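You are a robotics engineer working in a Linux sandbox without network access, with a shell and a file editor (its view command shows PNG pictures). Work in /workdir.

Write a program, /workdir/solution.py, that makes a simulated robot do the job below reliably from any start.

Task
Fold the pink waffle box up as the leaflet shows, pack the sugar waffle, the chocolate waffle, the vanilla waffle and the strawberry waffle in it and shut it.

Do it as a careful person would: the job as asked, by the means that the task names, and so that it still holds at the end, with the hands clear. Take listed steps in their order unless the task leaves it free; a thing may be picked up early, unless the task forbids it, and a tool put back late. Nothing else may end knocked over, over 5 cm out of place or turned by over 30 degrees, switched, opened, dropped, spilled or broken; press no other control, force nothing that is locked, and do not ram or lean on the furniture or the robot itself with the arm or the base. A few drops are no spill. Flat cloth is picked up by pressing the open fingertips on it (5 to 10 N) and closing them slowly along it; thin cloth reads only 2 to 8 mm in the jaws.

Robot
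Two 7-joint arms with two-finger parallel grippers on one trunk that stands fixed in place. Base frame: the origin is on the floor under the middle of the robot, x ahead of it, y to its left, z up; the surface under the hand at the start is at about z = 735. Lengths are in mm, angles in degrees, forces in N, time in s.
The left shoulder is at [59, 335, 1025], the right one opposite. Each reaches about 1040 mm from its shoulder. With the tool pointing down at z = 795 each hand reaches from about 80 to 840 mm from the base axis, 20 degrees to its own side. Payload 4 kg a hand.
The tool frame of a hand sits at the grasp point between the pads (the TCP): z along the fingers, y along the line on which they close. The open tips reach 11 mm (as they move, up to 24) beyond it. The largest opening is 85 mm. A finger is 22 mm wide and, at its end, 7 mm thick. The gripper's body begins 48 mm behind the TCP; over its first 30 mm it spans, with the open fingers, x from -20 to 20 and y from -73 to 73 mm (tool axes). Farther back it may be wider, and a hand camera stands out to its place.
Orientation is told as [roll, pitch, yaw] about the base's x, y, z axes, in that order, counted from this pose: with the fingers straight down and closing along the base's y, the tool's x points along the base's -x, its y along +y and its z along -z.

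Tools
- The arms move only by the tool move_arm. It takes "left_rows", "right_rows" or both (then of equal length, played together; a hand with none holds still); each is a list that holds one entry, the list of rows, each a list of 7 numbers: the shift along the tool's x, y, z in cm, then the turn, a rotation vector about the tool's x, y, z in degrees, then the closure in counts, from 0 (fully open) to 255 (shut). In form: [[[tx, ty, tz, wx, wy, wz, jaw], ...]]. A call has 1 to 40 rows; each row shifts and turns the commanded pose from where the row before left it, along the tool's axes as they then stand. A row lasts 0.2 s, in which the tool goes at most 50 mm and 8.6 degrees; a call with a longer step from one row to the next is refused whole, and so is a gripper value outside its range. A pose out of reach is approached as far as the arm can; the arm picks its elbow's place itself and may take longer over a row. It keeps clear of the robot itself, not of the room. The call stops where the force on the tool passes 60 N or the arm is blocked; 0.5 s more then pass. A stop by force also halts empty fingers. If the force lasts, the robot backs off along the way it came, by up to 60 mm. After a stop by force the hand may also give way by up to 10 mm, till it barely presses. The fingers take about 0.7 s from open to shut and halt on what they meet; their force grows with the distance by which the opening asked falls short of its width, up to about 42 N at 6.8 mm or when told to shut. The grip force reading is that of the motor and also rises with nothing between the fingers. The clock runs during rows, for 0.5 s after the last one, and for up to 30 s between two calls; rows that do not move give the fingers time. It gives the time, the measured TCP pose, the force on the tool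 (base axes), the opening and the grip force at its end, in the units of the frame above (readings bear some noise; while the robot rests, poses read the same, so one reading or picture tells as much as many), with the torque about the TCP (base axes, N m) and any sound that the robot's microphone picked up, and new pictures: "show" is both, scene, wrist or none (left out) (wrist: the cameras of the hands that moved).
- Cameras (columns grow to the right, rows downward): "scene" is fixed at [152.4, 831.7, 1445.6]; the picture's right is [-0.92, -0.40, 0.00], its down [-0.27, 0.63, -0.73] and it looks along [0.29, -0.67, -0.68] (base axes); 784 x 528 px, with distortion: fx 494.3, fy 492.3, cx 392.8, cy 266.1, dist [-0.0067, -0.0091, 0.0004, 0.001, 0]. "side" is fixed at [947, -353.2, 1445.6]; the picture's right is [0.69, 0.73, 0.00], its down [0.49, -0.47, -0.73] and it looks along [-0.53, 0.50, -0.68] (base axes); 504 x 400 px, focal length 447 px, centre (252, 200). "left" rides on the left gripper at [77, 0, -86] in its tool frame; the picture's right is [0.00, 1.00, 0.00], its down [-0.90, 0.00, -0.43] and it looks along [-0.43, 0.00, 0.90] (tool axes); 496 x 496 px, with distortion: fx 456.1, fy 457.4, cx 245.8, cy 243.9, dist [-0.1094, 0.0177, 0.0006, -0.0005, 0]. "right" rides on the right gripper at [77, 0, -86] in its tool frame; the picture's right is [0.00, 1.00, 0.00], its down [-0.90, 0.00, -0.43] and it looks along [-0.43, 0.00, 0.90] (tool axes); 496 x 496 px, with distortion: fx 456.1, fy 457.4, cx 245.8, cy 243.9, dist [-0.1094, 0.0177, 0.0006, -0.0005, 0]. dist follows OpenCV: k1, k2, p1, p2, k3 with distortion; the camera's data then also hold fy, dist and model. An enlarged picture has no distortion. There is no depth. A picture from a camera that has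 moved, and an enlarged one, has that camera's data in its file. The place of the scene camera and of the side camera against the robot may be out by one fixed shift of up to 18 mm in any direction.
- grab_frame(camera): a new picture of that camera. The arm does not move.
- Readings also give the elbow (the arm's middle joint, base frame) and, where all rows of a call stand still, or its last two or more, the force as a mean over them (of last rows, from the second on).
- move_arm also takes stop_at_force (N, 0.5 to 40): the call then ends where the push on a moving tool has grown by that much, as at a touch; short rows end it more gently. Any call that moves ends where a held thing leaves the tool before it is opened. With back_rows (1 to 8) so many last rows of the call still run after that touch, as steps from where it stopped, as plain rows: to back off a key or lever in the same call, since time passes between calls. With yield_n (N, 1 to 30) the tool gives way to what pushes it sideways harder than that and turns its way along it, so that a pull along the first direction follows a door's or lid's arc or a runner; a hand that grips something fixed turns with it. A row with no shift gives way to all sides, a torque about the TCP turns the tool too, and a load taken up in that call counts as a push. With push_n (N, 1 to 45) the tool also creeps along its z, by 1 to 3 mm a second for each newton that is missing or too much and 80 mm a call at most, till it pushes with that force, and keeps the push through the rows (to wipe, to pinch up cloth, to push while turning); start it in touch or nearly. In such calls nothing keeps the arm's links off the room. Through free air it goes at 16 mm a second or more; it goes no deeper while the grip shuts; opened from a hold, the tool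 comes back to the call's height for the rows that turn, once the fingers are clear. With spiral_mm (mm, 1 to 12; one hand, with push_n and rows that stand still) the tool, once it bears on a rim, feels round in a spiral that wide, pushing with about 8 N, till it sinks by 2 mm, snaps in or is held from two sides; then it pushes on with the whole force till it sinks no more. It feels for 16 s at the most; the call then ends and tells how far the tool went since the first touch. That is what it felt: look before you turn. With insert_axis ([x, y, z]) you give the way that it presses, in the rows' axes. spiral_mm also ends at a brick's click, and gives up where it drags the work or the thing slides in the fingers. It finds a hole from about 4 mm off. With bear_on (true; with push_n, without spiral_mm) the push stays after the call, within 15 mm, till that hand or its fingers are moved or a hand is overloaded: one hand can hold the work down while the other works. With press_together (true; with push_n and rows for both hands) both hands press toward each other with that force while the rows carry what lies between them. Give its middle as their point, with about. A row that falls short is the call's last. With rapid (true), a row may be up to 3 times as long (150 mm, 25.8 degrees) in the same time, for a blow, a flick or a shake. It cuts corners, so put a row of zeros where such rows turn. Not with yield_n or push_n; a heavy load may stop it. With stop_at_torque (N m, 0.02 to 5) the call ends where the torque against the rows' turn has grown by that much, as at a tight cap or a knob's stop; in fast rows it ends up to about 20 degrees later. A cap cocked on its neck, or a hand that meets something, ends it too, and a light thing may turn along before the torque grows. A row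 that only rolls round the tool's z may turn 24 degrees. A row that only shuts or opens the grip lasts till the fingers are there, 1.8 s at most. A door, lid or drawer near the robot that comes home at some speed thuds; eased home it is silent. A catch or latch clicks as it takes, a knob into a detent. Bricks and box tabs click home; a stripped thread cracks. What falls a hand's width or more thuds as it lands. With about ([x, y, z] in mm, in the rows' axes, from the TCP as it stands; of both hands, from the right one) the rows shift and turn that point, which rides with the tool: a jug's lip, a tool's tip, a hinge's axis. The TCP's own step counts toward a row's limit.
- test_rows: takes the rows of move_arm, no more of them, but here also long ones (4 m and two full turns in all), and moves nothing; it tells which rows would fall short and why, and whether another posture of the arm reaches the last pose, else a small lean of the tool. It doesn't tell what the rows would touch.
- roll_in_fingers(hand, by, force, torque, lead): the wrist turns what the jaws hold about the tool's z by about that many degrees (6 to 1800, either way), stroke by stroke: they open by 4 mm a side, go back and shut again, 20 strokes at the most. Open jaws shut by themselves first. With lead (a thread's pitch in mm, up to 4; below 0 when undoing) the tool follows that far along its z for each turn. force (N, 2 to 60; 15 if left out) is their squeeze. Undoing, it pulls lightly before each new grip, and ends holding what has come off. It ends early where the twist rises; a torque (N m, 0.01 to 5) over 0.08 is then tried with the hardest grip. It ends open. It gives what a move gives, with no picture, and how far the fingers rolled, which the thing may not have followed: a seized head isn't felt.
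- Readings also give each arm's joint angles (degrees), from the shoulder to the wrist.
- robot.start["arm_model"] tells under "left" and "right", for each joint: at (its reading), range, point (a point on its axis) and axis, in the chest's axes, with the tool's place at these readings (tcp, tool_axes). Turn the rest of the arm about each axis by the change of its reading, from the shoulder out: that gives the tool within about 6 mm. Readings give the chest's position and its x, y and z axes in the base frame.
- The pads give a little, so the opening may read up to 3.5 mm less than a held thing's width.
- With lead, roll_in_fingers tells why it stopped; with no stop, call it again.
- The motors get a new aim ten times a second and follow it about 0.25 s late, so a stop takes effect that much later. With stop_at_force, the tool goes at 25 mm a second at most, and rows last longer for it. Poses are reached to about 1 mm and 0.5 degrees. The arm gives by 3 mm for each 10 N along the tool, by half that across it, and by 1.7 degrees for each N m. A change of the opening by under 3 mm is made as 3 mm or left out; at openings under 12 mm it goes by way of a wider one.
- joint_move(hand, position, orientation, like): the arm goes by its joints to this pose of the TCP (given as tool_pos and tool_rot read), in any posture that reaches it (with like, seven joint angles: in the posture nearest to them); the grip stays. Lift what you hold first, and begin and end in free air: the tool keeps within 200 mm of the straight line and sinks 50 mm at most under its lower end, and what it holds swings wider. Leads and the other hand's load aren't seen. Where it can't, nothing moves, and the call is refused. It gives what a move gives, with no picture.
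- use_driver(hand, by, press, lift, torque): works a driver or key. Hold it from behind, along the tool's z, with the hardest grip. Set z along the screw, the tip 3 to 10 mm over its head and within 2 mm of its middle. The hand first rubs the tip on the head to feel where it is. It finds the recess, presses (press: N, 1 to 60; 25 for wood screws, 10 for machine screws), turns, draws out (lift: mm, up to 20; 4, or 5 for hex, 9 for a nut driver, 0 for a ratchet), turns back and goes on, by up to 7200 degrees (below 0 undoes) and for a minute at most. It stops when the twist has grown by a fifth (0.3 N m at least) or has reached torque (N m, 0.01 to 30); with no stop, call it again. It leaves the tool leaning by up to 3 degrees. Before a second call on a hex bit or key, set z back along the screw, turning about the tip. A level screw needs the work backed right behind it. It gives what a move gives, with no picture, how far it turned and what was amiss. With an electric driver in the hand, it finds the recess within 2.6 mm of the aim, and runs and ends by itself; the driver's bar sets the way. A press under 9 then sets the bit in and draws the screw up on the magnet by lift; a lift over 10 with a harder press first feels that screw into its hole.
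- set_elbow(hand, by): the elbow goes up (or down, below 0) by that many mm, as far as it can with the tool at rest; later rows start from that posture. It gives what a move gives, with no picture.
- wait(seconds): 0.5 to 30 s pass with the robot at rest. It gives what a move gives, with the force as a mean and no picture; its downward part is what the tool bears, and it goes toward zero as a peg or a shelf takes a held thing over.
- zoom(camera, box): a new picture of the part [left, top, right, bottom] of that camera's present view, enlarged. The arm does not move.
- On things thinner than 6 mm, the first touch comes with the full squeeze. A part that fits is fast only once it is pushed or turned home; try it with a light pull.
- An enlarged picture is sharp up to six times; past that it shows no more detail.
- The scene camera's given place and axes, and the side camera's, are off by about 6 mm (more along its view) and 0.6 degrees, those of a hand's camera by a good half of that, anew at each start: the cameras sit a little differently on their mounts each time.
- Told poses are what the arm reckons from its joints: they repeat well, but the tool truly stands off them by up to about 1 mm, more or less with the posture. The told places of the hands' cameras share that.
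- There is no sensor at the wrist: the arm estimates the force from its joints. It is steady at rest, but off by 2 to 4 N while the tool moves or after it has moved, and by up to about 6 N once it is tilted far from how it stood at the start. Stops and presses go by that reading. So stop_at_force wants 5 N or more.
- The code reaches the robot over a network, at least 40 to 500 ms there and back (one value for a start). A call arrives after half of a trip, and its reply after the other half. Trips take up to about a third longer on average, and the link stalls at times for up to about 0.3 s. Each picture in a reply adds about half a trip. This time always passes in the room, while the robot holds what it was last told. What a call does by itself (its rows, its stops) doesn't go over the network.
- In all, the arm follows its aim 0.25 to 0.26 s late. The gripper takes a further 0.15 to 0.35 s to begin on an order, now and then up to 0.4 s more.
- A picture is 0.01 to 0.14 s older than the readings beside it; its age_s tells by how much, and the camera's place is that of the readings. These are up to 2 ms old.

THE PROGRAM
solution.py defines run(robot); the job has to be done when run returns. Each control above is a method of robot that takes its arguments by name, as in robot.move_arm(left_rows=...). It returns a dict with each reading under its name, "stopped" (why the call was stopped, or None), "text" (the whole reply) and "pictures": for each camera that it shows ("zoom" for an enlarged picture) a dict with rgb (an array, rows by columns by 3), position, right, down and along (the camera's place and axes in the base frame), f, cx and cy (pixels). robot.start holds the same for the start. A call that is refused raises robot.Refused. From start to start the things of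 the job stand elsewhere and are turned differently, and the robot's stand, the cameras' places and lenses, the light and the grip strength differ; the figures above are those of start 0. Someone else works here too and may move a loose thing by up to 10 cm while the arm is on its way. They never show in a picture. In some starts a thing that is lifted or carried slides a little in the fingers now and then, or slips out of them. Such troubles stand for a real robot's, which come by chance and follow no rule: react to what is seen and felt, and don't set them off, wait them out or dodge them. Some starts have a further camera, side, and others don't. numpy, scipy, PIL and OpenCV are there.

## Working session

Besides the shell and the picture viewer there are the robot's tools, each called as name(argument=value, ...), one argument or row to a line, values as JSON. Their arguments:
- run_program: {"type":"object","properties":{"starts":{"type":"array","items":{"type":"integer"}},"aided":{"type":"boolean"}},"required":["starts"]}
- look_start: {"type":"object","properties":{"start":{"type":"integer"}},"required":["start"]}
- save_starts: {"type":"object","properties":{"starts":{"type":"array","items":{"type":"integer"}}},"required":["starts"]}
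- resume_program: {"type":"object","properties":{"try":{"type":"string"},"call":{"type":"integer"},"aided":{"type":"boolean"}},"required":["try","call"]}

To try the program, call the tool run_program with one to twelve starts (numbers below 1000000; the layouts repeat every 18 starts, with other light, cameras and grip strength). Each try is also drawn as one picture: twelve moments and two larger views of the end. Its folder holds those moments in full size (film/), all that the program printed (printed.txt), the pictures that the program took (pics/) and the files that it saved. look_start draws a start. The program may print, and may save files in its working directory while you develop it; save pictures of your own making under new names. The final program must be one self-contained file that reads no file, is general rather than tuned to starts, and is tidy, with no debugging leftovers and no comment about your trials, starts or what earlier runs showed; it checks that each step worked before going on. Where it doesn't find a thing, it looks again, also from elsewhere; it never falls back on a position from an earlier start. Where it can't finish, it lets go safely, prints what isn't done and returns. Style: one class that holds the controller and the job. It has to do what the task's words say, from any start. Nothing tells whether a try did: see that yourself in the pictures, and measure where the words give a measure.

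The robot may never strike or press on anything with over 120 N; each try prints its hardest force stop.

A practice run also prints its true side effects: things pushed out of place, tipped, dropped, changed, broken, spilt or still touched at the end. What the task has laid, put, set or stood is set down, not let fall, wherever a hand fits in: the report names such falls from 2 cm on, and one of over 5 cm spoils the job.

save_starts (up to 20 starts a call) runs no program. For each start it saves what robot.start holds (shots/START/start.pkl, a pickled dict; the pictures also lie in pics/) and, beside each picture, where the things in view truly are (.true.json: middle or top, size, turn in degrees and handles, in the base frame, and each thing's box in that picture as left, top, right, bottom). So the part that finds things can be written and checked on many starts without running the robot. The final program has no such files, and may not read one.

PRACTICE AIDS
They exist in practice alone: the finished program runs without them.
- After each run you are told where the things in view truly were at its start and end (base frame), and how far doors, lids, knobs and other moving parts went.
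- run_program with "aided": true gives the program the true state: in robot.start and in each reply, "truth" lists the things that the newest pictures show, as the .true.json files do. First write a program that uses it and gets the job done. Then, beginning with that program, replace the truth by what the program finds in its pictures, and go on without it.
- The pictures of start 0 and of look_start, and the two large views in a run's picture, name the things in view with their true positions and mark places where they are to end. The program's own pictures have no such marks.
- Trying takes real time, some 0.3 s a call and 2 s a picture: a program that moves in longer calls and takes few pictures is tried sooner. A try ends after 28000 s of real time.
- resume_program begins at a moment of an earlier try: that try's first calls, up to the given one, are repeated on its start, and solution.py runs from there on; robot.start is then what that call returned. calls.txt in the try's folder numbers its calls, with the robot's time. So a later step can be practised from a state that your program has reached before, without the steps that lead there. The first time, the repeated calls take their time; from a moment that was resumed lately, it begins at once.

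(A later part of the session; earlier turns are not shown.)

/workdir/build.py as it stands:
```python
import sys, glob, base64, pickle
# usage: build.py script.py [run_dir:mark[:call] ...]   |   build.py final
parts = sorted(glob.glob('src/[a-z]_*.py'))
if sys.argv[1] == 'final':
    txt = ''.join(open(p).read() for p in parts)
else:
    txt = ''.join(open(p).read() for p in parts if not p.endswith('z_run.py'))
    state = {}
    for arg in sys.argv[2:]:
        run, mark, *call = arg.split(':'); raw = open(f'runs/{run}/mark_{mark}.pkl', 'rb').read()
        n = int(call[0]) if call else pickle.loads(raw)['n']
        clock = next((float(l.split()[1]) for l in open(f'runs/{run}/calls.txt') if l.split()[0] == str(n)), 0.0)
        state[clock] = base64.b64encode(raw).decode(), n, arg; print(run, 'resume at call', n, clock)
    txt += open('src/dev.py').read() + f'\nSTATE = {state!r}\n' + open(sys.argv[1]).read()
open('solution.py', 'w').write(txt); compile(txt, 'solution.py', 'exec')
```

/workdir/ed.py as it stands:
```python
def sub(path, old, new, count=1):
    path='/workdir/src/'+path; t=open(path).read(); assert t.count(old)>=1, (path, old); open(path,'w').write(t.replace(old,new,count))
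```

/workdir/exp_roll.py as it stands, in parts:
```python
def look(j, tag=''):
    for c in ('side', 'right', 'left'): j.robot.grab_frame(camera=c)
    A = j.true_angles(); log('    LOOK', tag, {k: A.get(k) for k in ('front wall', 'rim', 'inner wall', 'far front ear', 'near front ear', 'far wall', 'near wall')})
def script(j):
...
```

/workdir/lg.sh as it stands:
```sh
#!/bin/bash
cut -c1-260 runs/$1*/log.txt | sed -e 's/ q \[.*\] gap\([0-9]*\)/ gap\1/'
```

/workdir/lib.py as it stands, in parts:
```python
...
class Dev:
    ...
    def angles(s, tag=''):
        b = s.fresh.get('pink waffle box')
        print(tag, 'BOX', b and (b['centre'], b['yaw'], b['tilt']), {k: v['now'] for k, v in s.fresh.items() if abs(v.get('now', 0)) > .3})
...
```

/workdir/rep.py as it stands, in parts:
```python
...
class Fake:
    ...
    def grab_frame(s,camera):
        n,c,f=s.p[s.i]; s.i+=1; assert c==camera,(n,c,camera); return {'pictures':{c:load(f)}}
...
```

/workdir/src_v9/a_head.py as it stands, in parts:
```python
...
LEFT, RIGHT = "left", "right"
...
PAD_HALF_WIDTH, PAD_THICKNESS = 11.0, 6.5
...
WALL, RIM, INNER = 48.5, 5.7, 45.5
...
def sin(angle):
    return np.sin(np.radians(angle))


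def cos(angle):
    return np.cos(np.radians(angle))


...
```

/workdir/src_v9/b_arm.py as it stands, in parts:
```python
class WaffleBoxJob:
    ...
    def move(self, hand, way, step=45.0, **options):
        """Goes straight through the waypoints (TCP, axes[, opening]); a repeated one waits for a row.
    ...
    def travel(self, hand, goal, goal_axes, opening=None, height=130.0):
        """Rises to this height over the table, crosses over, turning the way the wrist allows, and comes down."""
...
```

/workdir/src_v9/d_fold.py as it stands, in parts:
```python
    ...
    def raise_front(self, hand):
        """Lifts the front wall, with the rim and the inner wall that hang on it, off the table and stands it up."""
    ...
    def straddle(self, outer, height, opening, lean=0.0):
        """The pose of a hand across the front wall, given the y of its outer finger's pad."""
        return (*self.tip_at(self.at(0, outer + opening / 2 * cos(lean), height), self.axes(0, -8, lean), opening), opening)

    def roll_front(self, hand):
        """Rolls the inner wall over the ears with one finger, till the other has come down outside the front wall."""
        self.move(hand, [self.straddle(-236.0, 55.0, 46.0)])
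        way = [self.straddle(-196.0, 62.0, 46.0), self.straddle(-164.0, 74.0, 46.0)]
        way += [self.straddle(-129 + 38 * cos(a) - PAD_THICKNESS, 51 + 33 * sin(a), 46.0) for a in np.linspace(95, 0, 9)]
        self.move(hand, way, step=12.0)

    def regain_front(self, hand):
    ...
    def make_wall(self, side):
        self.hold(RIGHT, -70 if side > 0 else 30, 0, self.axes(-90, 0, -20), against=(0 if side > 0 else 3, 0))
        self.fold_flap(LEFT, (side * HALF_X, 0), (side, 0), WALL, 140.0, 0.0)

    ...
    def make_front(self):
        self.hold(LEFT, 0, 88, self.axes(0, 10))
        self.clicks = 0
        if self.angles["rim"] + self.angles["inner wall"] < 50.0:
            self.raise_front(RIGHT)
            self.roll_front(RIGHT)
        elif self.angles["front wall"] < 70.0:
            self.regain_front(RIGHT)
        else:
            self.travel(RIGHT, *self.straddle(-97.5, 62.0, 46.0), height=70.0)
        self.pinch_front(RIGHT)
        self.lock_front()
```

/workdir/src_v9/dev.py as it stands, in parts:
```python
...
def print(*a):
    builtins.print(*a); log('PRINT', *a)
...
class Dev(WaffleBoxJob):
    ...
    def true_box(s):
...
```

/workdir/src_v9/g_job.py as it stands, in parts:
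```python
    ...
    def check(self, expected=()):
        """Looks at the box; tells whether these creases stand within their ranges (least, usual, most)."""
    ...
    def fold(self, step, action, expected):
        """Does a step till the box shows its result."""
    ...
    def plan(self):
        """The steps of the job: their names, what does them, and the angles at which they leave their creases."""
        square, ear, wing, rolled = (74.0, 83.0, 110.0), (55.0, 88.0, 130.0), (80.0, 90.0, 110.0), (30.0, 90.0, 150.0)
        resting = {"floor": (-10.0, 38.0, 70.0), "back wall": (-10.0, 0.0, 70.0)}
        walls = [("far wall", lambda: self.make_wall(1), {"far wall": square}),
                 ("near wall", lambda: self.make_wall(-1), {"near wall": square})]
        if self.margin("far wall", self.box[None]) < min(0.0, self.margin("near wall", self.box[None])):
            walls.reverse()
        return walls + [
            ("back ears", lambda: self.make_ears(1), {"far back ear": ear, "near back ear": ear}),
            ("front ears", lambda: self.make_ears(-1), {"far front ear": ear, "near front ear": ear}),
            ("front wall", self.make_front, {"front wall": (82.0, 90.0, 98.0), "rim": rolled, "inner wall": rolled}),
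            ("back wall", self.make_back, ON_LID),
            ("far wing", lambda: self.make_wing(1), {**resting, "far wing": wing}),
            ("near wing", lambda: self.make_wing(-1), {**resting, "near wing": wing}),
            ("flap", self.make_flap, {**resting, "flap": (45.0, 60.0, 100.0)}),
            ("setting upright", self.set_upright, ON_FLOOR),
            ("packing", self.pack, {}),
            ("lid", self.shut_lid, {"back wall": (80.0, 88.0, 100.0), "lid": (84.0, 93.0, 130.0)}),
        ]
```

```bash
cd /workdir && ./lg.sh 093_start5013 | cut -c1-200 | tail -n +9 | sed "s/'//g; s/front ear/fe/g"; grep -n wait runs/087_start5013/calls.txt | head -3; cat src/e_lid.py
```

```text
    LOOK (-125, 84) {front wall: 88.9, rim: 23.3, inner wall: 4.5, far fe: 90.6, near fe: 90.6, far wall: 80.7, near wall: None}
#209 340s r tip [  1.5 -93.1  81.4] lag [-1.4  1.1  0.2] att [ 0 -8  0] F [ 2.1 -3.7  3.5] w46.0 g0.1 gap185 
    LOOK (-115, 80) {front wall: 91.2, rim: 29.7, inner wall: 7.7, far fe: 94.8, near fe: 94.7, far wall: 80.7, near wall: None}
#213 342s r tip [  1.2 -88.7  75.8] lag [-1.1 -0.2 -2.2] att [ 0 -8  0] F [ 1.7 -3.2  4.6] w46.4 g0.2 gap182 
    LOOK (-112, 72) {front wall: 91.4, rim: 36.0, inner wall: 10.5, far fe: 96.2, near fe: 96.1, far wall: 80.7, near wall: None}
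#217 344s r tip [  1.2 -88.2  70.2] lag [-1.2 -1.7 -4.6] att [ 0 -8  0] F [-0.7 -0.4  8.8] w46.4 g0.8 gap182 
    LOOK (-113, 64) {front wall: 91.4, rim: 39.3, inner wall: 15.8, far fe: 96.8, near fe: 96.8, far wall: 80.8, near wall: 80.8}
#221 345s r tip [  1.6 -89.9  66.2] lag [-1.6 -2.9 -7.5] att [ 0 -8 -1] F [-1.7 -1.3 11.5] w46.8 g1.8 gap183 
    LOOK (-116, 57) {front wall: 91.4, rim: 40.6, inner wall: 20.9, far fe: 97.0, near fe: 97.0, far wall: 81.2, near wall: 81.2}
#225 347s r tip [  1.2 -89.8  57.2] lag [-1.2 -3.  -5.5] att [ 0 -8 -1] F [1.3 0.8 7.5] w46.8 g1.9 gap182 
    LOOK (-116, 50) {front wall: 87.9, rim: 62.0, inner wall: 24.0, far fe: 93.1, near fe: 93.3, far wall: 84.6, near wall: 84.4}
#229 349s r tip [  1.3 -87.   50.5] lag [-1.3 -1.9 -4.8] att [ 0 -8  0] F [-0.2  0.   8.8] w46.8 g1.0 gap179 
    LOOK (-112, 44) {front wall: 90.6, rim: 75.4, inner wall: 24.0, far fe: 95.4, near fe: 95.5, far wall: 87.6, near wall: None}
#233 351s r tip [  1.7 -81.4  43.5] lag [-1.7 -1.5 -3.7] att [ 0 -8  0] F [ 0.  -2.9  6.2] w47.6 g0.9 gap173 
    LOOK (-106, 38) {front wall: 90.6, rim: 89.3, inner wall: 21.8, far fe: 93.4, near fe: 93.5, far wall: 89.2, near wall: None}
#237 355s r tip [  3.8 -68.9  17.3] lag [-3.8  1.2 -6.7] att [ 0 -8  1] F [ 0.9 -5.1 13.8] w45.6 g7.7 gap158 
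#238 358s r tip [  2.4 -74.   24.1] lag [-2.5 -8.  -5.4] att [-1 -8 -1] F [ 2. -3.  3.] w33.5 g13.7 gap168 STOP stopped in row 8 (right hand): the held thing left the tool; the commanded pose is now t
#239 361s r tip [  1.8 -75.8  27.4] lag [-1.8 -6.3 -9.2] att [ 0 -8 -1] F [ 1.   4.2 13.4] w28.1 g18.4 gap170 
#240 363s r tip [  0.5 -67.6   9.7] lag [-0.5  0.1 -0. ] att [ 0 -8  0] F [-1.  -2.6  6. ] w39.2 g2.9 gap159 
#241 367s r tip [  0.4 -82.9  12.7] lag [-0.4  0.   4.8] att [ 0 -8  1] F [-0.4 -0.3 -7.7] w8.0 g23.0 gap173 
#242 369s r tip [  1.2 -82.4  10.3] lag [-1.2 -0.   0.3] att [ 0 -8  0] F [ 0.5 -3.8  3.8] w9.2 g1.8 gap173 
    LOOK  {front wall: 89.5, rim: 78.8, inner wall: 100.2, far fe: 89.6, near fe: 89.6, far wall: None, near wall: 88.7}
#246 372s l tip [-5. 88. 32.] lag [ 3.7 -0.4 16.7] att [ 0 10  0] F [-1.6  0.9 -2.7] w84.8 g0.1 gap172 
#247 376s l tip [84.5 59.7 63.3] lag [0.4 0.3 0.2] att [90 18  0] F [ 1.4  1.  -2.7] w0.0 g20.9 gap202 
#248 378s l tip [ 84.6 -83.3  63.1] lag [0.3 0.7 0.4] att [90 18  0] F [-0.9  0.7 -1.4] w0.0 g20.9 gap145 
#249 380s l tip [ 84.3 -82.8  52.3] lag [  0.6   0.2 -24.8] att [90 18  0] F [-0.9  0.5  1.5] w0.0 g21.6 gap143 touch
     HEARD click, click
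#250 383s l tip [84.6 59.9 63.1] lag [0.5 0.  0.3] att [90 18  0] F [-0.3 -0.3 -2.1] w0.0 g21.0 gap202 
#251 385s r tip [  0.6 -82.   79.9] lag [-0.7 -0.6  1.6] att [ 0 -8  0] F [1.1 1.2 0.3] w30.0 g0.1 gap197 
    LOOK  {front wall: 89.4, rim: 85.5, inner wall: 93.6, far fe: 89.6, near fe: 89.6, far wall: 89.0, near wall: 89.0}
33:33 71.4 s wait
74:74 140.8 s wait
97:97 176.0 s wait
    def take_body(self, lean):
        """Takes the box by its far wall, with this lean, to rock its body about the back crease.

        Gives a function for the left hand's pose, of the floor's angle and of how far the hand is raised.
        """
        axes, hinge = self.axes(270, 0, lean), self.at(0, HALF_Y, CARD / 2)
        place = self.at(HALF_X, 60, 20) - tip_reach(0.0) * axes[:, 2]

        def pose(angle, raised=0.0):
            swing = turn(axes[:, 1], -angle)
            return hinge + swing @ (place - hinge) + raised * UP, swing @ axes

        first = pose(self.angles["floor"])
        self.travel(RIGHT, self.at(-20, -350, 235), self.axes(-90, 0, -35), FULL_OPENING)
        self.approach(LEFT, *first, 30.0)
        self.move(LEFT, [(*first, 0.0)] * 5)
        return pose

    def make_back(self):
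        """Folds the back wall against the ears, with the table behind it; the box is left resting on its flat lid.

        The left hand rocks the body up and keeps the crease down, and the right one pushes the floor fully upright.
        """
        pose = self.take_body(-43.0)
        clear, home = (self.tip_at(self.at(0, y, 115), self.axes(-90, 0, -35), FULL_OPENING) for y in (-110.0, HALF_Y - 4.0))
        self.move(LEFT, [pose(*stop) for stop in np.linspace((self.angles["floor"], 0.0), (90.0, -9.0), 24)])
        self.move(RIGHT, [clear])
        self.move(RIGHT, [home], step=10.0)
        self.rest(8.0)
        self.move(RIGHT, [clear], step=20.0)
        self.move(LEFT, [pose(*stop) for stop in np.linspace((90.0, -9.0), (44.0, 0.0), 12)])
        self.move(LEFT, [(*pose(44.0), 30.0)] * 4 + [pose(44.0, 75.0)])

    def set_upright(self):
        if self.angles["floor"] > 20.0:
            pose = self.take_body(-10.0)
            self.move(LEFT, [pose(angle) for angle in np.linspace(self.angles["floor"], 0.0, 12)])
            self.move(LEFT, [(*pose(0.0), 30.0)] * 4 + [pose(0.0, 75.0)])

    def hold_lid(self, x, y, against, aside):
        """Holds the lid down with the right hand, once the left one has gone aside to this place and yaw."""
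        if self.angles["back wall"] > 20.0:
            self.make_back()
            self.check(ON_LID)
        self.travel(LEFT, self.at(*aside[:2], 95), self.axes(aside[2]), 55.0, height=70.0)
        self.hold(RIGHT, x, y, self.axes(-90, 0, -36), against=against)

    def make_wing(self, side):
        middle = LID_Y + 95.0
        self.hold_lid(-62 if side > 0 else 25, middle - 10, (0 if side > 0 else 3, 0), (side * 175, middle, 0))
        self.fold_flap(LEFT, (side * LID_HALF_X, middle), (side, 0), WING, 155.0, 0.0, opening=55.0)

    def make_flap(self):
        """Creases the lid's flap only so far that it still springs against the front wall, which keeps the lid shut."""
        self.hold_lid(0, 195, (0, 3), (0, 370, 270))
        self.fold_flap(LEFT, (0, LID_Y + LID), (0, 1), FLAP, 103.0, 270.0)

    def lid_pusher(self, angle, gap=0.0):
        """The pose in which the left hand's front finger holds the lid at this angle to the table.

        Up to 90 degrees the back wall swings with the lid. Toward the end the finger comes straight down,
        and the hand's other finger passes behind the back wall, with this gap.
        """
        lean, opening = 33.0, 76.0
        axes = self.axes(180, 0, lean)
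        wall, reach = min(angle, 90.0), opening * cos(lean) - 1.0 - gap
        radius = min(140.0, reach / max(-cos(angle), 1e-6))
        contact = np.array([HALF_Y + WALL * cos(wall) + radius * cos(angle) + sin(angle),
                            CARD / 2 + WALL * sin(wall) + radius * sin(angle) - cos(angle)])
        corner = opening / 2 + PAD_THICKNESS * (angle < 180.0 - lean)
        middle = contact + corner * np.array([cos(lean), -sin(lean)])
        return self.at(0, *middle) - tip_reach(opening) * axes[:, 2], axes, opening

    def flap_pusher(self, lid, slope, radius=28.0):
        """The pose in which the right hand's fingertips hold the flap at this slope, with the lid this far open."""
        lean = 28.0
        axes = self.axes(-90, 0, -lean)
        root = np.array([HALF_Y - LID * cos(lid), CARD / 2 + WALL + LID * sin(lid)])
        contact = root - radius * np.array([cos(slope), sin(slope)]) - [1.0, 0.0]
        middle = contact - PAD_HALF_WIDTH * np.array([cos(lean), sin(lean)])
        return self.at(0, *middle) - tip_reach(FULL_OPENING) * axes[:, 2], axes

    def shut_lid(self):
        """Brings the lid over, tucks its flap in behind the front wall and presses it home."""
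        self.hold(RIGHT, 0, -HALF_Y + 1.0, self.axes(-90, 0, -28), push=12.0, level=WALL - 1, height=90.0)
        place, axes, opening = self.lid_pusher(22.0)
        self.travel(LEFT, place + self.along(0, 50, 0), axes, opening, height=190.0)
        self.move(LEFT, [self.lid_pusher(a, 4.0) for a in np.arange(22.0, 123.0, 4.0)])
        self.lift_off(RIGHT)
        self.move(RIGHT, [self.flap_pusher(24.0, 10.0, 75.0)])
        self.move(LEFT, [self.lid_pusher(a, 4.0) for a in np.arange(126.0, 157.0, 3.0)] + [self.lid_pusher(156.0)])
        self.move(RIGHT, [self.flap_pusher(24.0, slope) for slope in np.arange(10.0, 91.0, 5.0)] + [self.flap_pusher(22.0, 88.0, 27.0)])
        for lid, radius in ((20.0, 30.0), (16.0, 30.0), (13.0, 24.0), (10.0, 16.0)):
            self.move(LEFT, [self.lid_pusher(180.0 - lid)])
            self.move(RIGHT, [self.flap_pusher(lid, 88.0, radius)])
        self.angles["flap"] = 85.0
        self.shift(RIGHT, self.along(0, -70, 30))
        self.move(LEFT, [self.lid_pusher(a) for a in np.arange(172.0, 186.0, 2.0)], stop_at_force=12.0)
        self.rest(6.0)
        self.shift(LEFT, self.along(0, 10, 20), step=5.0)
```

```bash
cd /workdir && grep -H "front wall ok.* rim=" runs/*/log.txt | awk '{print $1, $(NF-3), $(NF-2), $(NF-1)}' | grep -v "fwa=[0-9]*/89" | grep "fwa=" | sed 's#runs/##; s#/log.txt:==##' | tail -30; sed -n '/def fit_box/,/def true_cameras/p' src/c_see.py | head -90
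```

```text
031_start6 fwa=48/46.9 rim=46/52.9 iwa=57/49.5
031_start6 fwa=41/39.4 rim=51/52.8 iwa=52/49.5
031_start6 fwa=48/46.4 rim=43/52.9 iwa=60/49.5
032_start10 fwa=48/47.6 rim=47/54.7 iwa=56/47.9
032_start10 fwa=48/46.9 rim=46/54.7 iwa=57/47.9
032_start10 fwa=49/48.5 rim=46/54.7 iwa=57/47.9
032_start3 fwa=50/49.2 rim=48/52.0 iwa=57/55.1
032_start3 fwa=43/42.3 rim=53/51.9 iwa=48/55.1
032_start3 fwa=33/32.4 rim=96/83.8 iwa=86/92.3
037_start109 fwa=51/48.6 rim=50/51.1 iwa=58/59.1
037_start109 fwa=53/51.1 rim=46/49.5 iwa=63/60.4
037_start109 fwa=53/51.4 rim=44/49.4 iwa=64/60.7
037_start109 fwa=51/49.2 rim=46/50.7 iwa=64/60.9
037_start110 fwa=86/85.4 rim=2/38.5 iwa=47/6.5
037_start110 fwa=86/85.5 rim=85/52.0 iwa=90/6.5
037_start112 fwa=52/50.9 rim=46/49.7 iwa=61/62.1
037_start112 fwa=52/51.2 rim=46/49.5 iwa=62/62.5
037_start112 fwa=52/51.6 rim=49/49.5 iwa=60/62.6
037_start112 fwa=51/50.1 rim=45/50.3 iwa=62/63.9
037_start113 fwa=52/51.1 rim=41/47.7 iwa=55/62.4
037_start113 fwa=51/49.6 rim=44/48.2 iwa=67/63.2
037_start113 fwa=51/50.3 rim=47/47.5 iwa=63/65.0
037_start113 fwa=52/50.5 rim=55/47.4 iwa=57/65.0
080_start4010 fwa=53/51.6 rim=22/39.5 iwa=84/65.4
080_start4010 fwa=53/51.9 rim=23/31.0 iwa=78/71.5
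080_start4010 fwa=54/52.1 rim=0/30.4 iwa=98/71.4
080_start4010 fwa=53/52.1 rim=61/31.0 iwa=37/72.6
    def fit_box(self, views, creases=(), cameras=(), reaches=(12.0, 6.0, 3.0)):
        """Fits the box's pose, the angles of some creases and the mounts of some cameras to its outline.

        Gives the length of outline that agrees.
        """
        def state():
            return np.r_[self.box, [self.angles[name] for name in creases], *[self.mounts[name] for name in cameras]]

        def adopt(values):
            self.box = values[:3].copy()
            self.angles.update(zip(creases, values[3:]))
            self.mounts.update(zip(cameras, values[3 + len(creases):].reshape(-1, 6).copy()))

        def misses(values):
            adopt(values)
            result = []
            for view, (panels, points, normals, pixels) in zip(views, matches):
                shown = self.seen(view, placed(self.box, folded(self.angles, panels, points)))
                scale = view["lens"][0, 0] / shown[:, 2]
                result.append(np.sum((to_pixels(view, shown) - pixels) * normals, 1) / np.hypot(0.8, 0.7 * scale))
            return np.concatenate(result)

        expected = np.r_[state()[:3 + len(creases)], np.zeros(6 * len(cameras))]
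        doubt = np.r_[3.0, 3.0, 1.0, [4.0] * len(creases), *[MOUNT_DOUBT[name in (LEFT, RIGHT)] for name in cameras]]
        for reach in reaches:
            matches = [self.outline_matches(view, reach) for view in views]
            softness = max(1.0, reach / 4)
            fit = least_squares(lambda values: np.r_[soften(misses(values), softness), (values - expected) / doubt],
                                state(), method="lm", diff_step=1e-5, x_scale=doubt, ftol=1e-4)
            agreeing = np.abs(misses(fit.x)) < 1.5
        return 5.0 * agreeing.sum()

    def true_cameras(self, views):
```

```bash
cd /workdir && python3 - <<'E'
from ed import sub
sub('d_fold.py', '''    def roll_front(self, hand):
        """Rolls the inner wall over the ears with one finger, till the other has come down outside the front wall."""
        self.move(hand, [self.straddle(-236.0, 55.0, 46.0)])
        way = [self.straddle(-196.0, 62.0, 46.0), self.straddle(-164.0, 74.0, 46.0)]
        way += [self.straddle(-129 + 38 * cos(a) - PAD_THICKNESS, 51 + 33 * sin(a), 46.0) for a in np.linspace(95, 0, 9)]
        self.move(hand, way, step=12.0)
''', '''    def roll_front(self, hand, bend):
        """Rolls the inner wall over the ears with one finger, till the other has come down outside the front wall.

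        The finger draws back as it presses, lest the wall push the ears under it. It keeps lower if the rim is already bent.
        """
        way = ((-196, 62), (-164, 74), (-139, 84), (-125, 84), (-115, 80), (-112, 72), (-113, 64), (-116, 57), (-116, 50), (-112, 44), (-106, 38))
        highest = WALL + 40.0 * cos(bend + 10.0)
        self.travel(hand, *self.straddle(-236.0, 55.0, 46.0), height=55.0)
        self.move(hand, [self.straddle(y, min(z, highest), 46.0) for y, z in way], step=12.0)
''')
sub('d_fold.py', '''        if self.angles["rim"] + self.angles["inner wall"] < 50.0:
            self.raise_front(RIGHT)
            self.roll_front(RIGHT)
''', '''        bend = self.angles["rim"] + self.angles["inner wall"]
        if bend < 35.0:
            self.raise_front(RIGHT)
        if bend < 80.0:
            self.roll_front(RIGHT, bend)
''')
sub('d_fold.py', 'WALL, 140.0, 0.0)', 'WALL, 145.0, 0.0)')
sub('g_job.py', '(74.0, 83.0, 110.0)', '(78.0, 86.0, 110.0)')
E
cat > exp_retry.py <<'E'
def script(j):
    for c in ('side', 'right', 'left'): j.robot.grab_frame(camera=c)
    j.box = j.true_box(); j.relief = {}
    step = [s for s in j.plan() if s[0] == 'front wall'][0]; j.now = step[0]
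    j.check(step[2]); j.fold(*step); print('ok', j.clicks)
E
python3 build.py exp_retry.py 091_start5013:front_ears:203
```

```text
091_start5013 resume at call 203 360.8
```

resume_program(
  try="087_start5013",
  call=203,
  aided=true,
)

```text
start 5013: the program ran to its end; ended at 680 s after 168 calls; force stops 0; side effects: none; picture: runs/094_start5013/film.png
truly, at the start (base frame, mm): pink waffle box middle [389.0, 276.0, 736.0], turned -5.0 degrees; sugar waffle middle [453.0, -194.0, 749.0], turned -25.0 degrees; pink waffle box inside top [389.0, 278.0, 737.0], turned -5.0 degrees; chocolate waffle middle [487.0, -126.0, 749.0], turned -30.0 degrees; vanilla waffle middle [351.0, -143.0, 749.0], turned -28.0 degrees; strawberry waffle middle [385.0, -75.0, 749.0], turned -24.0 degrees; pink waffle box right side middle [519.0, 264.0, 736.0], turned to 0.0 degrees (shut 90.0, open 0.0); pink waffle box right front ear middle [509.0, 152.0, 736.0], turned to -0.0 degrees (shut 90.0, open 0.0); pink waffle box front wall middle [379.0, 167.0, 736.0], turned to -0.0 degrees (shut 90.0, open 0.0); pink waffle box right back ear middle [529.0, 373.0, 736.0], turned to 0.0 degrees (shut 90.0, open 0.0); waffle tray middle [419.0, -135.0, 741.0], turned -117.0 degrees; pink waffle box wall top middle [376.0, 140.0, 736.0], turned to -0.0 degrees (shut 90.0, open 0.0); waffle box leaflet middle [736.0, 289.0, 868.0], turned -95.0 degrees; pink waffle box back wall middle [399.0, 386.0, 736.0], turned to -0.0 degrees (shut 90.0, open 0.0); pink waffle box inner wall middle [374.0, 113.0, 736.0], turned to -0.0 degrees (shut 90.0, open 0.0); pink waffle box left side middle [259.0, 288.0, 736.0], turned to 0.0 degrees (shut 90.0, open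 0.0)
truly, at the end (base frame, mm): pink waffle box middle [474.0, 246.0, 736.0], turned 0.0 degrees; pink waffle box inside top [474.0, 247.0, 738.0], turned 0.0 degrees; chocolate waffle middle [487.0, -126.0, 749.0], turned -30.0 degrees; vanilla waffle middle [351.0, -143.0, 749.0], turned -28.0 degrees; strawberry waffle middle [385.0, -75.0, 749.0], turned -24.0 degrees; pink waffle box inner wall middle [473.0, 140.0, 802.0], turned to 1.4 degrees (shut 90.0, open 0.0); pink waffle box wall top middle [473.0, 131.0, 777.0], turned to 56.7 degrees (shut 90.0, open 0.0); pink waffle box front wall middle [473.0, 145.0, 756.0], turned to 52.0 degrees (shut 90.0, open 0.0); pink waffle box left front ear middle [392.0, 161.0, 765.0], turned to 86.3 degrees (shut 90.0, open 0.0); pink waffle box right front ear middle [554.0, 160.0, 764.0], turned to 84.0 degrees (shut 90.0, open 0.0); pink waffle box lid middle [474.0, 461.0, 736.0], turned to 0.0 degrees (shut 90.0, open 0.0); pink waffle box left back ear middle [390.0, 331.0, 764.0], turned to 85.4 degrees (shut 90.0, open 0.0); pink waffle box back wall middle [474.0, 356.0, 736.0], turned to -0.0 degrees (shut 90.0, open 0.0); pink waffle box right back ear middle [557.0, 330.0, 764.0], turned to 85.0 degrees (shut 90.0, open 0.0); pink waffle box lid flap middle [475.0, 562.0, 736.0], turned to 0.0 degrees (shut 90.0, open 0.0); pink waffle box left side middle [364.0, 246.0, 760.0], turned to 81.0 degrees (shut 90.0, open 0.0)
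truly, parts that move: pink waffle box right side turns from 90 (shut) to 0 (open) degrees: 0 at the start, 0 to 91.3 on the way, 82.5 at the end; pink waffle box right front ear turns from 90 (shut) to 0 (open) degrees: -0 at the start, -0 to 113.8 on the way, 84 at the end; pink waffle box front wall turns from 90 (shut) to 0 (open) degrees: -0 at the start, -0 to 93.7 on the way, 52 at the end; pink waffle box right back ear turns from 90 (shut) to 0 (open) degrees: 0 at the start, 0 to 85.4 on the way, 85 at the end; pink waffle box wall top turns from 90 (shut) to 0 (open) degrees: -0 at the start, -0 to 96.7 on the way, 56.7 at the end; pink waffle box back wall turns from 90 (shut) to 0 (open) degrees: -0 at the start, -0.2 to 0.4 on the way, -0 at the end; pink waffle box inner wall turns from 90 (shut) to 0 (open) degrees: -0 at the start, -0 to 14.4 on the way, 1.4 at the end; pink waffle box left side turns from 90 (shut) to 0 (open) degrees: 0 at the start, 0 to 91.6 on the way, 81 at the end
Trying again: the fingers met something at the front wall.
TROUBLE the step 'front wall' did not succeed
```

resume_program(
  try="087_start5013",
  call=311,
  aided=true,
)

```text
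start 5013: the program ran to its end; ended at 608 s after 38 calls; force stops 0; side effects: none; picture: runs/095_start5013/film.png
truly, at the start (base frame, mm): pink waffle box middle [389.0, 276.0, 736.0], turned -5.0 degrees; sugar waffle middle [453.0, -194.0, 749.0], turned -25.0 degrees; pink waffle box inside top [389.0, 278.0, 737.0], turned -5.0 degrees; chocolate waffle middle [487.0, -126.0, 749.0], turned -30.0 degrees; vanilla waffle middle [351.0, -143.0, 749.0], turned -28.0 degrees; strawberry waffle middle [385.0, -75.0, 749.0], turned -24.0 degrees; pink waffle box right side middle [519.0, 264.0, 736.0], turned to 0.0 degrees (shut 90.0, open 0.0); pink waffle box right front ear middle [509.0, 152.0, 736.0], turned to -0.0 degrees (shut 90.0, open 0.0); pink waffle box front wall middle [379.0, 167.0, 736.0], turned to -0.0 degrees (shut 90.0, open 0.0); pink waffle box right back ear middle [529.0, 373.0, 736.0], turned to 0.0 degrees (shut 90.0, open 0.0); waffle tray middle [419.0, -135.0, 741.0], turned -117.0 degrees; pink waffle box wall top middle [376.0, 140.0, 736.0], turned to -0.0 degrees (shut 90.0, open 0.0); waffle box leaflet middle [736.0, 289.0, 868.0], turned -95.0 degrees; pink waffle box back wall middle [399.0, 386.0, 736.0], turned to -0.0 degrees (shut 90.0, open 0.0); pink waffle box inner wall middle [374.0, 113.0, 736.0], turned to -0.0 degrees (shut 90.0, open 0.0); pink waffle box left side middle [259.0, 288.0, 736.0], turned to 0.0 degrees (shut 90.0, open 0.0)
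truly, at the end (base frame, mm): pink waffle box middle [473.0, 263.0, 736.0], turned 0.0 degrees; sugar waffle middle [453.0, -194.0, 749.0], turned -25.0 degrees; pink waffle box inside top [473.0, 265.0, 738.0], turned 0.0 degrees; vanilla waffle middle [351.0, -143.0, 749.0], turned -28.0 degrees; strawberry waffle middle [385.0, -75.0, 749.0], turned -24.0 degrees; pink waffle box wall top middle [473.0, 180.0, 785.0], turned to 84.7 degrees (shut 90.0, open 0.0); pink waffle box front wall middle [473.0, 178.0, 761.0], turned to 89.4 degrees (shut 90.0, open 0.0); pink waffle box inner wall middle [473.0, 184.0, 761.0], turned to 94.4 degrees (shut 90.0, open 0.0); pink waffle box lid middle [474.0, 479.0, 736.0], turned to 0.0 degrees (shut 90.0, open 0.0); pink waffle box lid flap middle [474.0, 580.0, 736.0], turned to 0.0 degrees (shut 90.0, open 0.0); pink waffle box left side middle [367.0, 264.0, 761.0], turned to 89.0 degrees (shut 90.0, open 0.0); pink waffle box right side middle [580.0, 263.0, 761.0], turned to 89.0 degrees (shut 90.0, open 0.0); pink waffle box left lid wing middle [353.0, 483.0, 736.0], turned to 0.2 degrees (shut 90.0, open 0.0); pink waffle box back wall middle [474.0, 373.0, 736.0], turned to -0.0 degrees (shut 90.0, open 0.0); pink waffle box left back ear middle [393.0, 348.0, 761.0], turned to 85.5 degrees (shut 90.0, open 0.0); pink waffle box right lid wing middle [595.0, 482.0, 736.0], turned to 0.1 degrees (shut 90.0, open 0.0)
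truly, parts that move: pink waffle box right side turns from 90 (shut) to 0 (open) degrees: 0 at the start, 0 to 90.5 on the way, 89 at the end; pink waffle box right front ear turns from 90 (shut) to 0 (open) degrees: -0 at the start, -0 to 106.5 on the way, 89.6 at the end; pink waffle box front wall turns from 90 (shut) to 0 (open) degrees: -0 at the start, -0 to 91 on the way, 89.4 at the end; pink waffle box right back ear turns from 90 (shut) to 0 (open) degrees: 0 at the start, 0 to 85.3 on the way, 85.1 at the end; pink waffle box wall top turns from 90 (shut) to 0 (open) degrees: -0 at the start, -0 to 99.9 on the way, 84.7 at the end; pink waffle box back wall turns from 90 (shut) to 0 (open) degrees: -0 at the start, -0.1 to 0.2 on the way, -0 at the end; pink waffle box inner wall turns from 90 (shut) to 0 (open) degrees: -0 at the start, -0 to 107.9 on the way, 94.4 at the end; pink waffle box left side turns from 90 (shut) to 0 (open) degrees: 0 at the start, 0 to 91.6 on the way, 89 at the end
ok 2
```

```bash
cd /workdir && for r in 094 095; do ./lg.sh ${r}_start5013 | cut -c1-170 | grep -v " l tip" | head -40; done
```

```text
#208 360s r tip [  -0.2 -114.2  226.4] lag [0.2 0.2 0. ] att [-90   0 -35] F [ 0.6 -0.2  0.6] w85.2 g0.1 gap450 
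== #212 front wall ok=True box [471.7 240.9  -0.1] err [-1.1 -0.3 -0.1] len 4210 wood [0 0 0 0] fwa=51/50.5 rim=84/50.1 iwa=94/1.3 cpu1.2
    waffle tray [ 417.3 -134.2   62.5] true None
    waffle box leaflet [641.7 295.7  -4.3] true None
STEP front wall box [471.7 240.9  -0.1] margin [24.6]
== #217 front wall ok=True box [471.6 240.8  -0.1] err [-1.2 -0.3 -0.1] len 3345 wood [0 0 0 0] rim=84/50.1 iwa=94/1.3 cpu0.6
== #224 front wall ok=True box [471.6 240.8  -0.1] err [-1.2 -0.4 -0.1] len 3220 wood [0 0 0 0] iwa=94/1.3 cpu0.6
#225 378s r tip [   0.1 -158.9   36.5] lag [-0.   0.3  0.1] att [  0  -8 -35] F [ 1.2 -0.7  2.5] w40.4 g0.0 gap320 
#226 383s r tip [  1.2 -67.   40.3] lag [-1.2 -0.9 -6.1] att [ 0 -8  0] F [ 0.3 -2.7 10.5] w44.8 g4.7 gap162 
#227 386s r tip [  3.3 -69.   20. ] lag [-3.4  1.6 -8.7] att [ 0 -9  0] F [ 1.6 -6.2 15.2] w49.6 g6.5 gap162 
#228 390s r tip [  0.9 -80.2  24.7] lag [-1.  -2.2 -5.7] att [ 0 -8  0] F [ 0.9 -2.   1.6] w36.9 g8.7 gap175 STOP stopped in row 14 (right hand): the held thing left the 
#229 391s r tip [  1.1 -81.1  24.4] lag [-1.3 -1.4 -5.4] att [ 0 -8  0] F [ 0.7 -0.9  9.5] w36.9 g8.7 gap175 
#230 393s r tip [  1.7 -70.4  14.7] lag [-1.8  2.6 -3.6] att [ 0 -8  1] F [ 0.1 -5.7 12.5] w48.8 g5.4 gap162 
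#231 397s r tip [ -0.  -82.1  21. ] lag [-0.2 -0.4 -1.6] att [ 0 -8  0] F [2.2 1.2 3. ] w40.0 g7.4 gap175 STOP stopped in row 14 (right hand): the held thing left the too
#232 398s r tip [  0.  -82.1  21. ] lag [-0.2 -0.4 -1.7] att [ 0 -8  0] F [1.7 1.7 4.9] w39.6 g7.7 gap176 
#233 399s r tip [  0.2 -74.3  21.5] lag [ -0.3   6.9 -11. ] att [ 0 -8  0] F [-0.7 -3.6  4.4] w44.8 g0.7 gap168 STOP stopped in row 3 (right hand): the held thing left th
#234 401s r tip [  1.3 -70.8  14.9] lag [-1.5  3.1 -4.1] att [ 0 -8  1] F [-3.1 -9.5 12.9] w47.2 g6.7 gap162 
#235 406s r tip [ -0.4 -80.7  19.9] lag [ 0.2 -1.8 -0.4] att [ 0 -8  0] F [ 0.4 -0.9  4.1] w40.8 g7.3 gap174 
#236 412s r tip [ -0.1 -79.8  18.9] lag [-0.  -2.4 -6.3] att [ 0 -8  0] F [-2.1 -0.2 10.2] w40.4 g7.0 gap174 
#244 437s r tip [  0.3 -80.6  88.5] lag [-0.2 -1.6 -6.6] att [ 0 -8 -1] F [ 0.7 -0.2 -0.9] w34.0 g0.4 gap202 STOP stopped in row 6 (right hand): the held thing left the t
#245 438s r tip [ -0.1 -82.6  81.4] lag [0.1 0.1 0.1] att [ 0 -8  0] F [-0.6 -0.9  0. ] w30.0 g0.1 gap201 
#247 444s r tip [  -0.3 -114.2  226.1] lag [0.3 0.2 0.3] att [-90   0 -35] F [-1.4 -0.7  1.2] w84.8 g0.1 gap450 
== #251 front wall ok=True box [472.9 256.3  -0.2] err [-0.9 -0.4 -0. ] len 4385 wood [0 0 0 0] nwa=90/81.0 ffe=90/84.0 fwa=53/52.0 rim=36/55.9 iwa=23/1.2 cpu2.0
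    waffle box leaflet [641.7 295.7  -4.3] true ([736.0, 289.0], -95.0)
STEP front wall box [472.9 256.3  -0.2] margin [24.3]
== #256 front wall ok=True box [472.9 256.2  -0.3] err [-1.1 -0.4 -0.1] len 3655 wood [0 0 0 0] fwa=90/82.5 nwa=90/81.0 rim=36/55.9 iwa=23/1.2 cpu0.6
== #263 front wall ok=True box [473.1 256.   -0.2] err [-0.9 -0.6 -0.1] len 3640 wood [0 0 0 0] fwa=90/82.5 nwa=90/80.9 iwa=23/1.2 cpu0.6
#264 463s r tip [  -1.1 -212.8   56.9] lag [ 1.  -0.2 -0.4] att [ 0 -8  0] F [ 0.3 -0.3 -1.3] w46.0 g0.2 gap303 
#265 467s r tip [ -0.9 -80.2  45.5] lag [ 0.9 -2.6 -5.7] att [ 0 -8 -1] F [ 0.7 -2.   9.1] w47.6 g1.8 gap173 
#266 470s r tip [  1.5 -68.5  20.3] lag [-1.6  0.9 -9.1] att [ 0 -8  0] F [ 0.9 -3.8 13. ] w49.2 g10.4 gap158 
#267 474s r tip [ -1.3 -80.7  21.1] lag [ 1.2 -1.7 -2.3] att [ 0 -8  0] F [-1.   1.   2.1] w35.2 g7.2 gap172 
#268 477s r tip [  0.  -70.5  18.3] lag [-0.1  2.8 -7.6] att [ 0 -8  1] F [-2.9 -7.9 14.1] w46.0 g7.3 gap160 
#269 480s r tip [ -2.2 -80.5  22.2] lag [ 1.9 -1.9 -3. ] att [ 0 -8  0] F [-1.  -0.4  2.8] w38.4 g8.1 gap173 
#270 483s r tip [ -0.2 -69.2  18.5] lag [ 0.1  1.5 -7.5] att [ 0 -8  0] F [-0.7 -6.1 11.6] w48.0 g6.4 gap160 
#271 487s r tip [ -2.1 -81.4  20.9] lag [ 1.8 -1.1 -1.6] att [ 0 -8  0] F [-1.7  0.8  2.1] w39.2 g7.7 gap174 
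#272 493s r tip [ -1.8 -81.1  20.7] lag [ 1.6 -1.1 -8.3] att [ 0 -8  0] F [-4.6 -1.7 10.4] w39.2 g7.9 gap173 
#280 518s r tip [ -1.3 -82.2  90.1] lag [ 1.2 -0.1 -8.3] att [ 0 -8 -1] F [-1.  -2.2 -0.2] w33.2 g0.2 gap203 STOP stopped in row 6 (right hand): the held thing left the t
#281 519s r tip [  0.1 -82.1  82.2] lag [-0.1 -0.3 -0.7] att [ 0 -8  0] F [-1.1 -0.5  0.2] w30.0 g0.0 gap201 
#283 526s r tip [   0.1 -113.9  227. ] lag [-0.  -0.1 -0.6] att [-90   0 -35] F [ 0.2 -0.8 -0.2] w85.2 g0.1 gap448 
== #287 front wall ok=True box [474.1 267.2  -0.2] err [-0.9 -0.4 -0.1] len 4450 wood [0 0 0 0] fwa=90/82.5 nwa=90/81.0 ffe=90/84.0 fwa=53/52.0 rim=36/56.7 iwa=24/1.3 cpu
#208 554s r tip [   0.3 -114.2  227.3] lag [-0.4  0.2 -0.8] att [-90   0 -35] F [ 1.2 -0.4  1.6] w85.2 g0.1 gap450 
== #212 front wall ok=True box [472.1 261.7  -0.3] err [-1.3 -0.5 -0.2] len 4390 wood [0 0 0 0] fwa=52/51.7 rim=62/52.8 iwa=0/12.9 cpu1.2
    waffle tray [ 417.3 -134.2   62.5] true None
    waffle box leaflet [641.7 295.7  -4.3] true None
STEP front wall box [472.1 261.7  -0.3] margin [20.5]
== #217 front wall ok=True box [472.1 261.7  -0.3] err [-1.3 -0.4 -0.2] len 3555 wood [0 0 0 0] rim=62/52.8 iwa=0/12.9 cpu0.6
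== #224 front wall ok=True box [472.2 261.7  -0.3] err [-1.2 -0.5 -0.2] len 3405 wood [0 0 0 0] iwa=0/12.9 cpu0.6
#225 572s r tip [  -0.8 -212.7   56.6] lag [ 0.8 -0.2 -0. ] att [ 0 -8  0] F [ 0.3 -1.8  2.9] w46.0 g0.0 gap305 
#226 576s r tip [ -0.6 -81.5  44.7] lag [ 0.7 -1.2 -5. ] att [ 0 -8 -1] F [-3.4 -3.8  5.9] w46.8 g0.9 gap176 
#227 579s r tip [  0.5 -67.1  14.7] lag [-0.5 -0.3 -5.1] att [ 0 -8  0] F [ 0.8 -1.8  5.1] w38.8 g2.5 gap161 
#228 582s r tip [  0.2 -82.9  14.5] lag [-0.2  0.5  3. ] att [ 0 -8  0] F [ 3.7  4.8 -4.5] w8.0 g14.5 gap177 
#229 585s r tip [ -0.4 -82.3  11.9] lag [ 0.4 -0.1 -1.4] att [ 0 -8  0] F [-2.  -3.2  1.4] w8.8 g0.8 gap175 
     HEARD click, click
#235 600s r tip [  0.9 -82.   82.6] lag [-1.  -0.5 -1.1] att [ 0 -8  0] F [-0.7  0.5 -1.1] w29.6 g0.0 gap199 
#237 606s r tip [   0.7 -113.6  227.3] lag [-0.7 -0.4 -0.8] att [-90   0 -35] F [0.4 0.1 0.2] w85.2 g0.0 gap450 
== #241 front wall ok=True box [472.7 263.4  -0.2] err [-0.7 -0.   0.1] len 3710 wood [0 0 0 0] fwa=90/89.4 rim=90/84.7 iwa=90/94.4 cpu1.1
    waffle box leaflet [641.7 295.7  -4.3] true ([736.0, 289.0], -95.0)
PRINT ok 2
```

```bash
cd /workdir && head -3 runs/094_start5013/calls.txt; grep -n " 46[0-9]\.\| 47[0-9]\." runs/094_start5013/calls.txt; sed -n '/def locate_box/,/def locate_/p' src/c_see.py; sed -n '/def sweep/,/^    def [a-z_]*(self, [a-z]*, c/p' src/c_see.py | head -40; grep -n "    def " src/c_see.py
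```

```text
1 3.3 s joint_move
2 5.5 s joint_move
3 5.7 s grab_frame
264:264 462.8 s move_arm
265:265 467.3 s move_arm
266:266 470.5 s move_arm
267:267 474.2 s move_arm
268:268 476.7 s move_arm
    def locate_box(self, views, creases=()):
        """Updates the box's pose and the angles of these creases; tells whether the views bear them out.

        A lid that is nearly shut has no outline of its own, so its angle is told only by what it covers.
        """
        for crease in creases:
            self.scan_crease(views, crease)
        before = self.box
        self.box = self.track(views, "pink", self.box, self.box_points())
        if self.box is not before:
            self.fit_box(views, reaches=(25.0, 12.0))
            for crease in creases:
                self.scan_crease(views, crease)
        raised = [crease for crease in PANELS if crease in (*creases, "floor") and crease != "lid" and self.angles[crease] > 0.0]
        outline = self.fit_box(views, raised)
        return outline > 400.0 and max(map(self.on_table_colour, views)) < 0.3

    def locate_tray(self, views):
4:    def seen(self, view, points):
8:    def agreement(self, views, colour, poses, inside, outside=None):
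19:    def search(self, views, colour, around, reach, swing, inside, outside=None, step=12.0):
29:    def patch(self, views, colour, size, height=0.0):
37:    def box_points(self, **changes):
43:    def box_mask(self, view):
49:    def outline_matches(self, view, reach):
56:        def shown(which, local):
85:    def fit_box(self, views, creases=(), cameras=(), reaches=(12.0, 6.0, 3.0)):
90:        def state():
93:        def adopt(values):
98:        def misses(values):
117:    def true_cameras(self, views):
128:    def take(self, *cameras):
132:    def balance(self, views):
137:    def track(self, views, colour, pose, inside, outside=None):
142:    def on_table_colour(self, view):
148:    def scan_crease(self, views, crease):
160:    def locate_box(self, views, creases=()):
177:    def locate_tray(self, views):
193:    def locate_leaflet(self, views):
209:    def locate_neighbours(self, views):
213:    def find_waffles(self, view, middle, top=24.0, reach=220.0):
230:        def score(poses, size=1.0):
255:    def flavour(self, view, ridges):
```

View /workdir/runs/094_start5013/film.png

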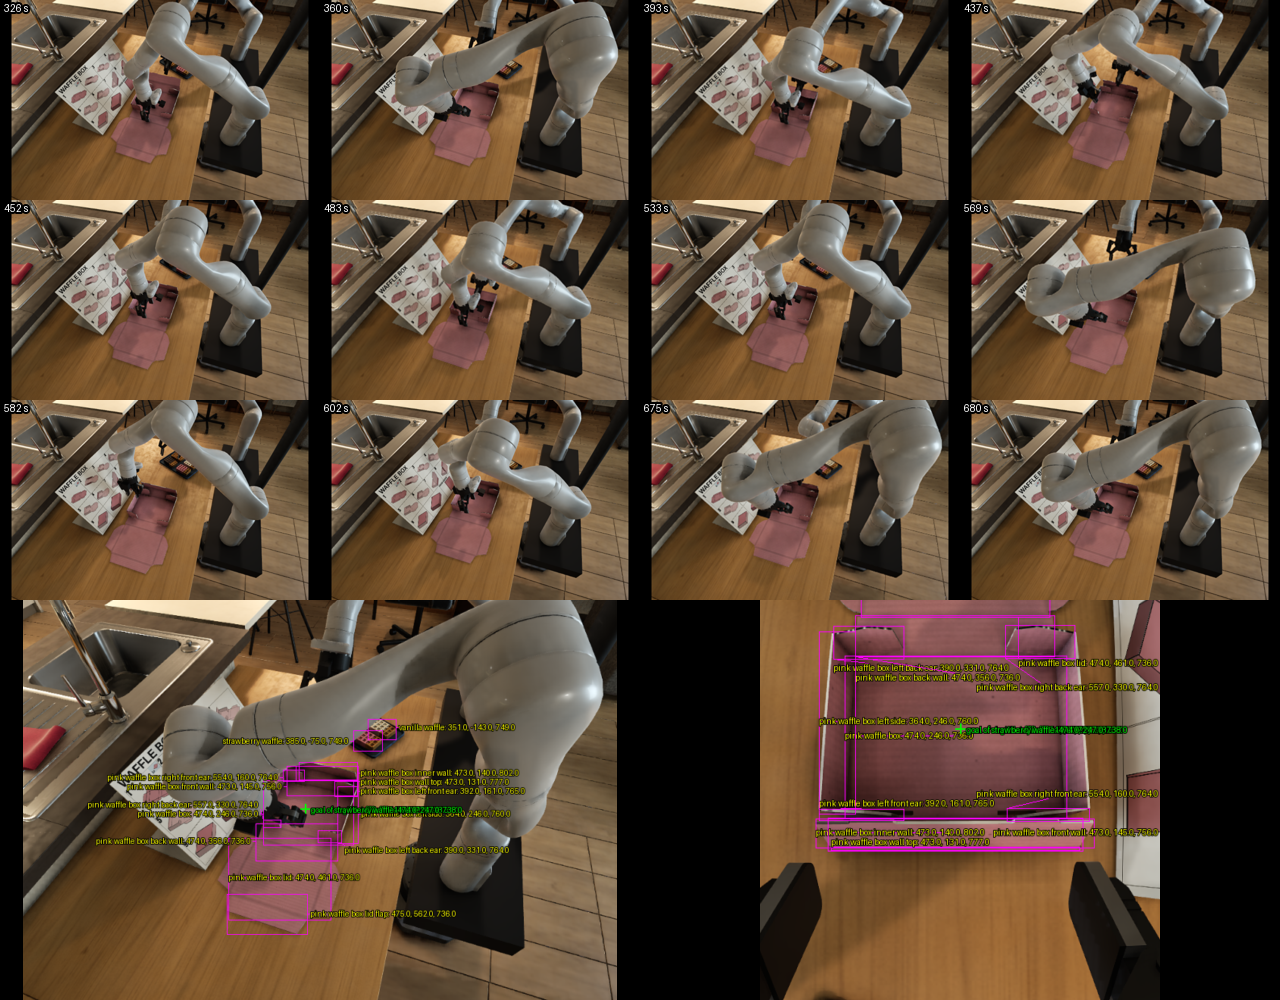

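```bash
cd /workdir && cat > solution.py <<'E'
def run(robot):
    r = robot.start
    print({k: r[k] for k in ('right_tool_pos','right_wrist_force','right_width','left_tool_pos','left_wrist_force')})
    T = {}
    for c in ('side', 'right', 'left'):
        for x in robot.grab_frame(camera=c).get('truth') or []: T[x['name'].replace('pink waffle box ', '')] = x
    print({k: v.get('now') for k, v in T.items() if 'now' in v})
E
```

```text
(no output)
```

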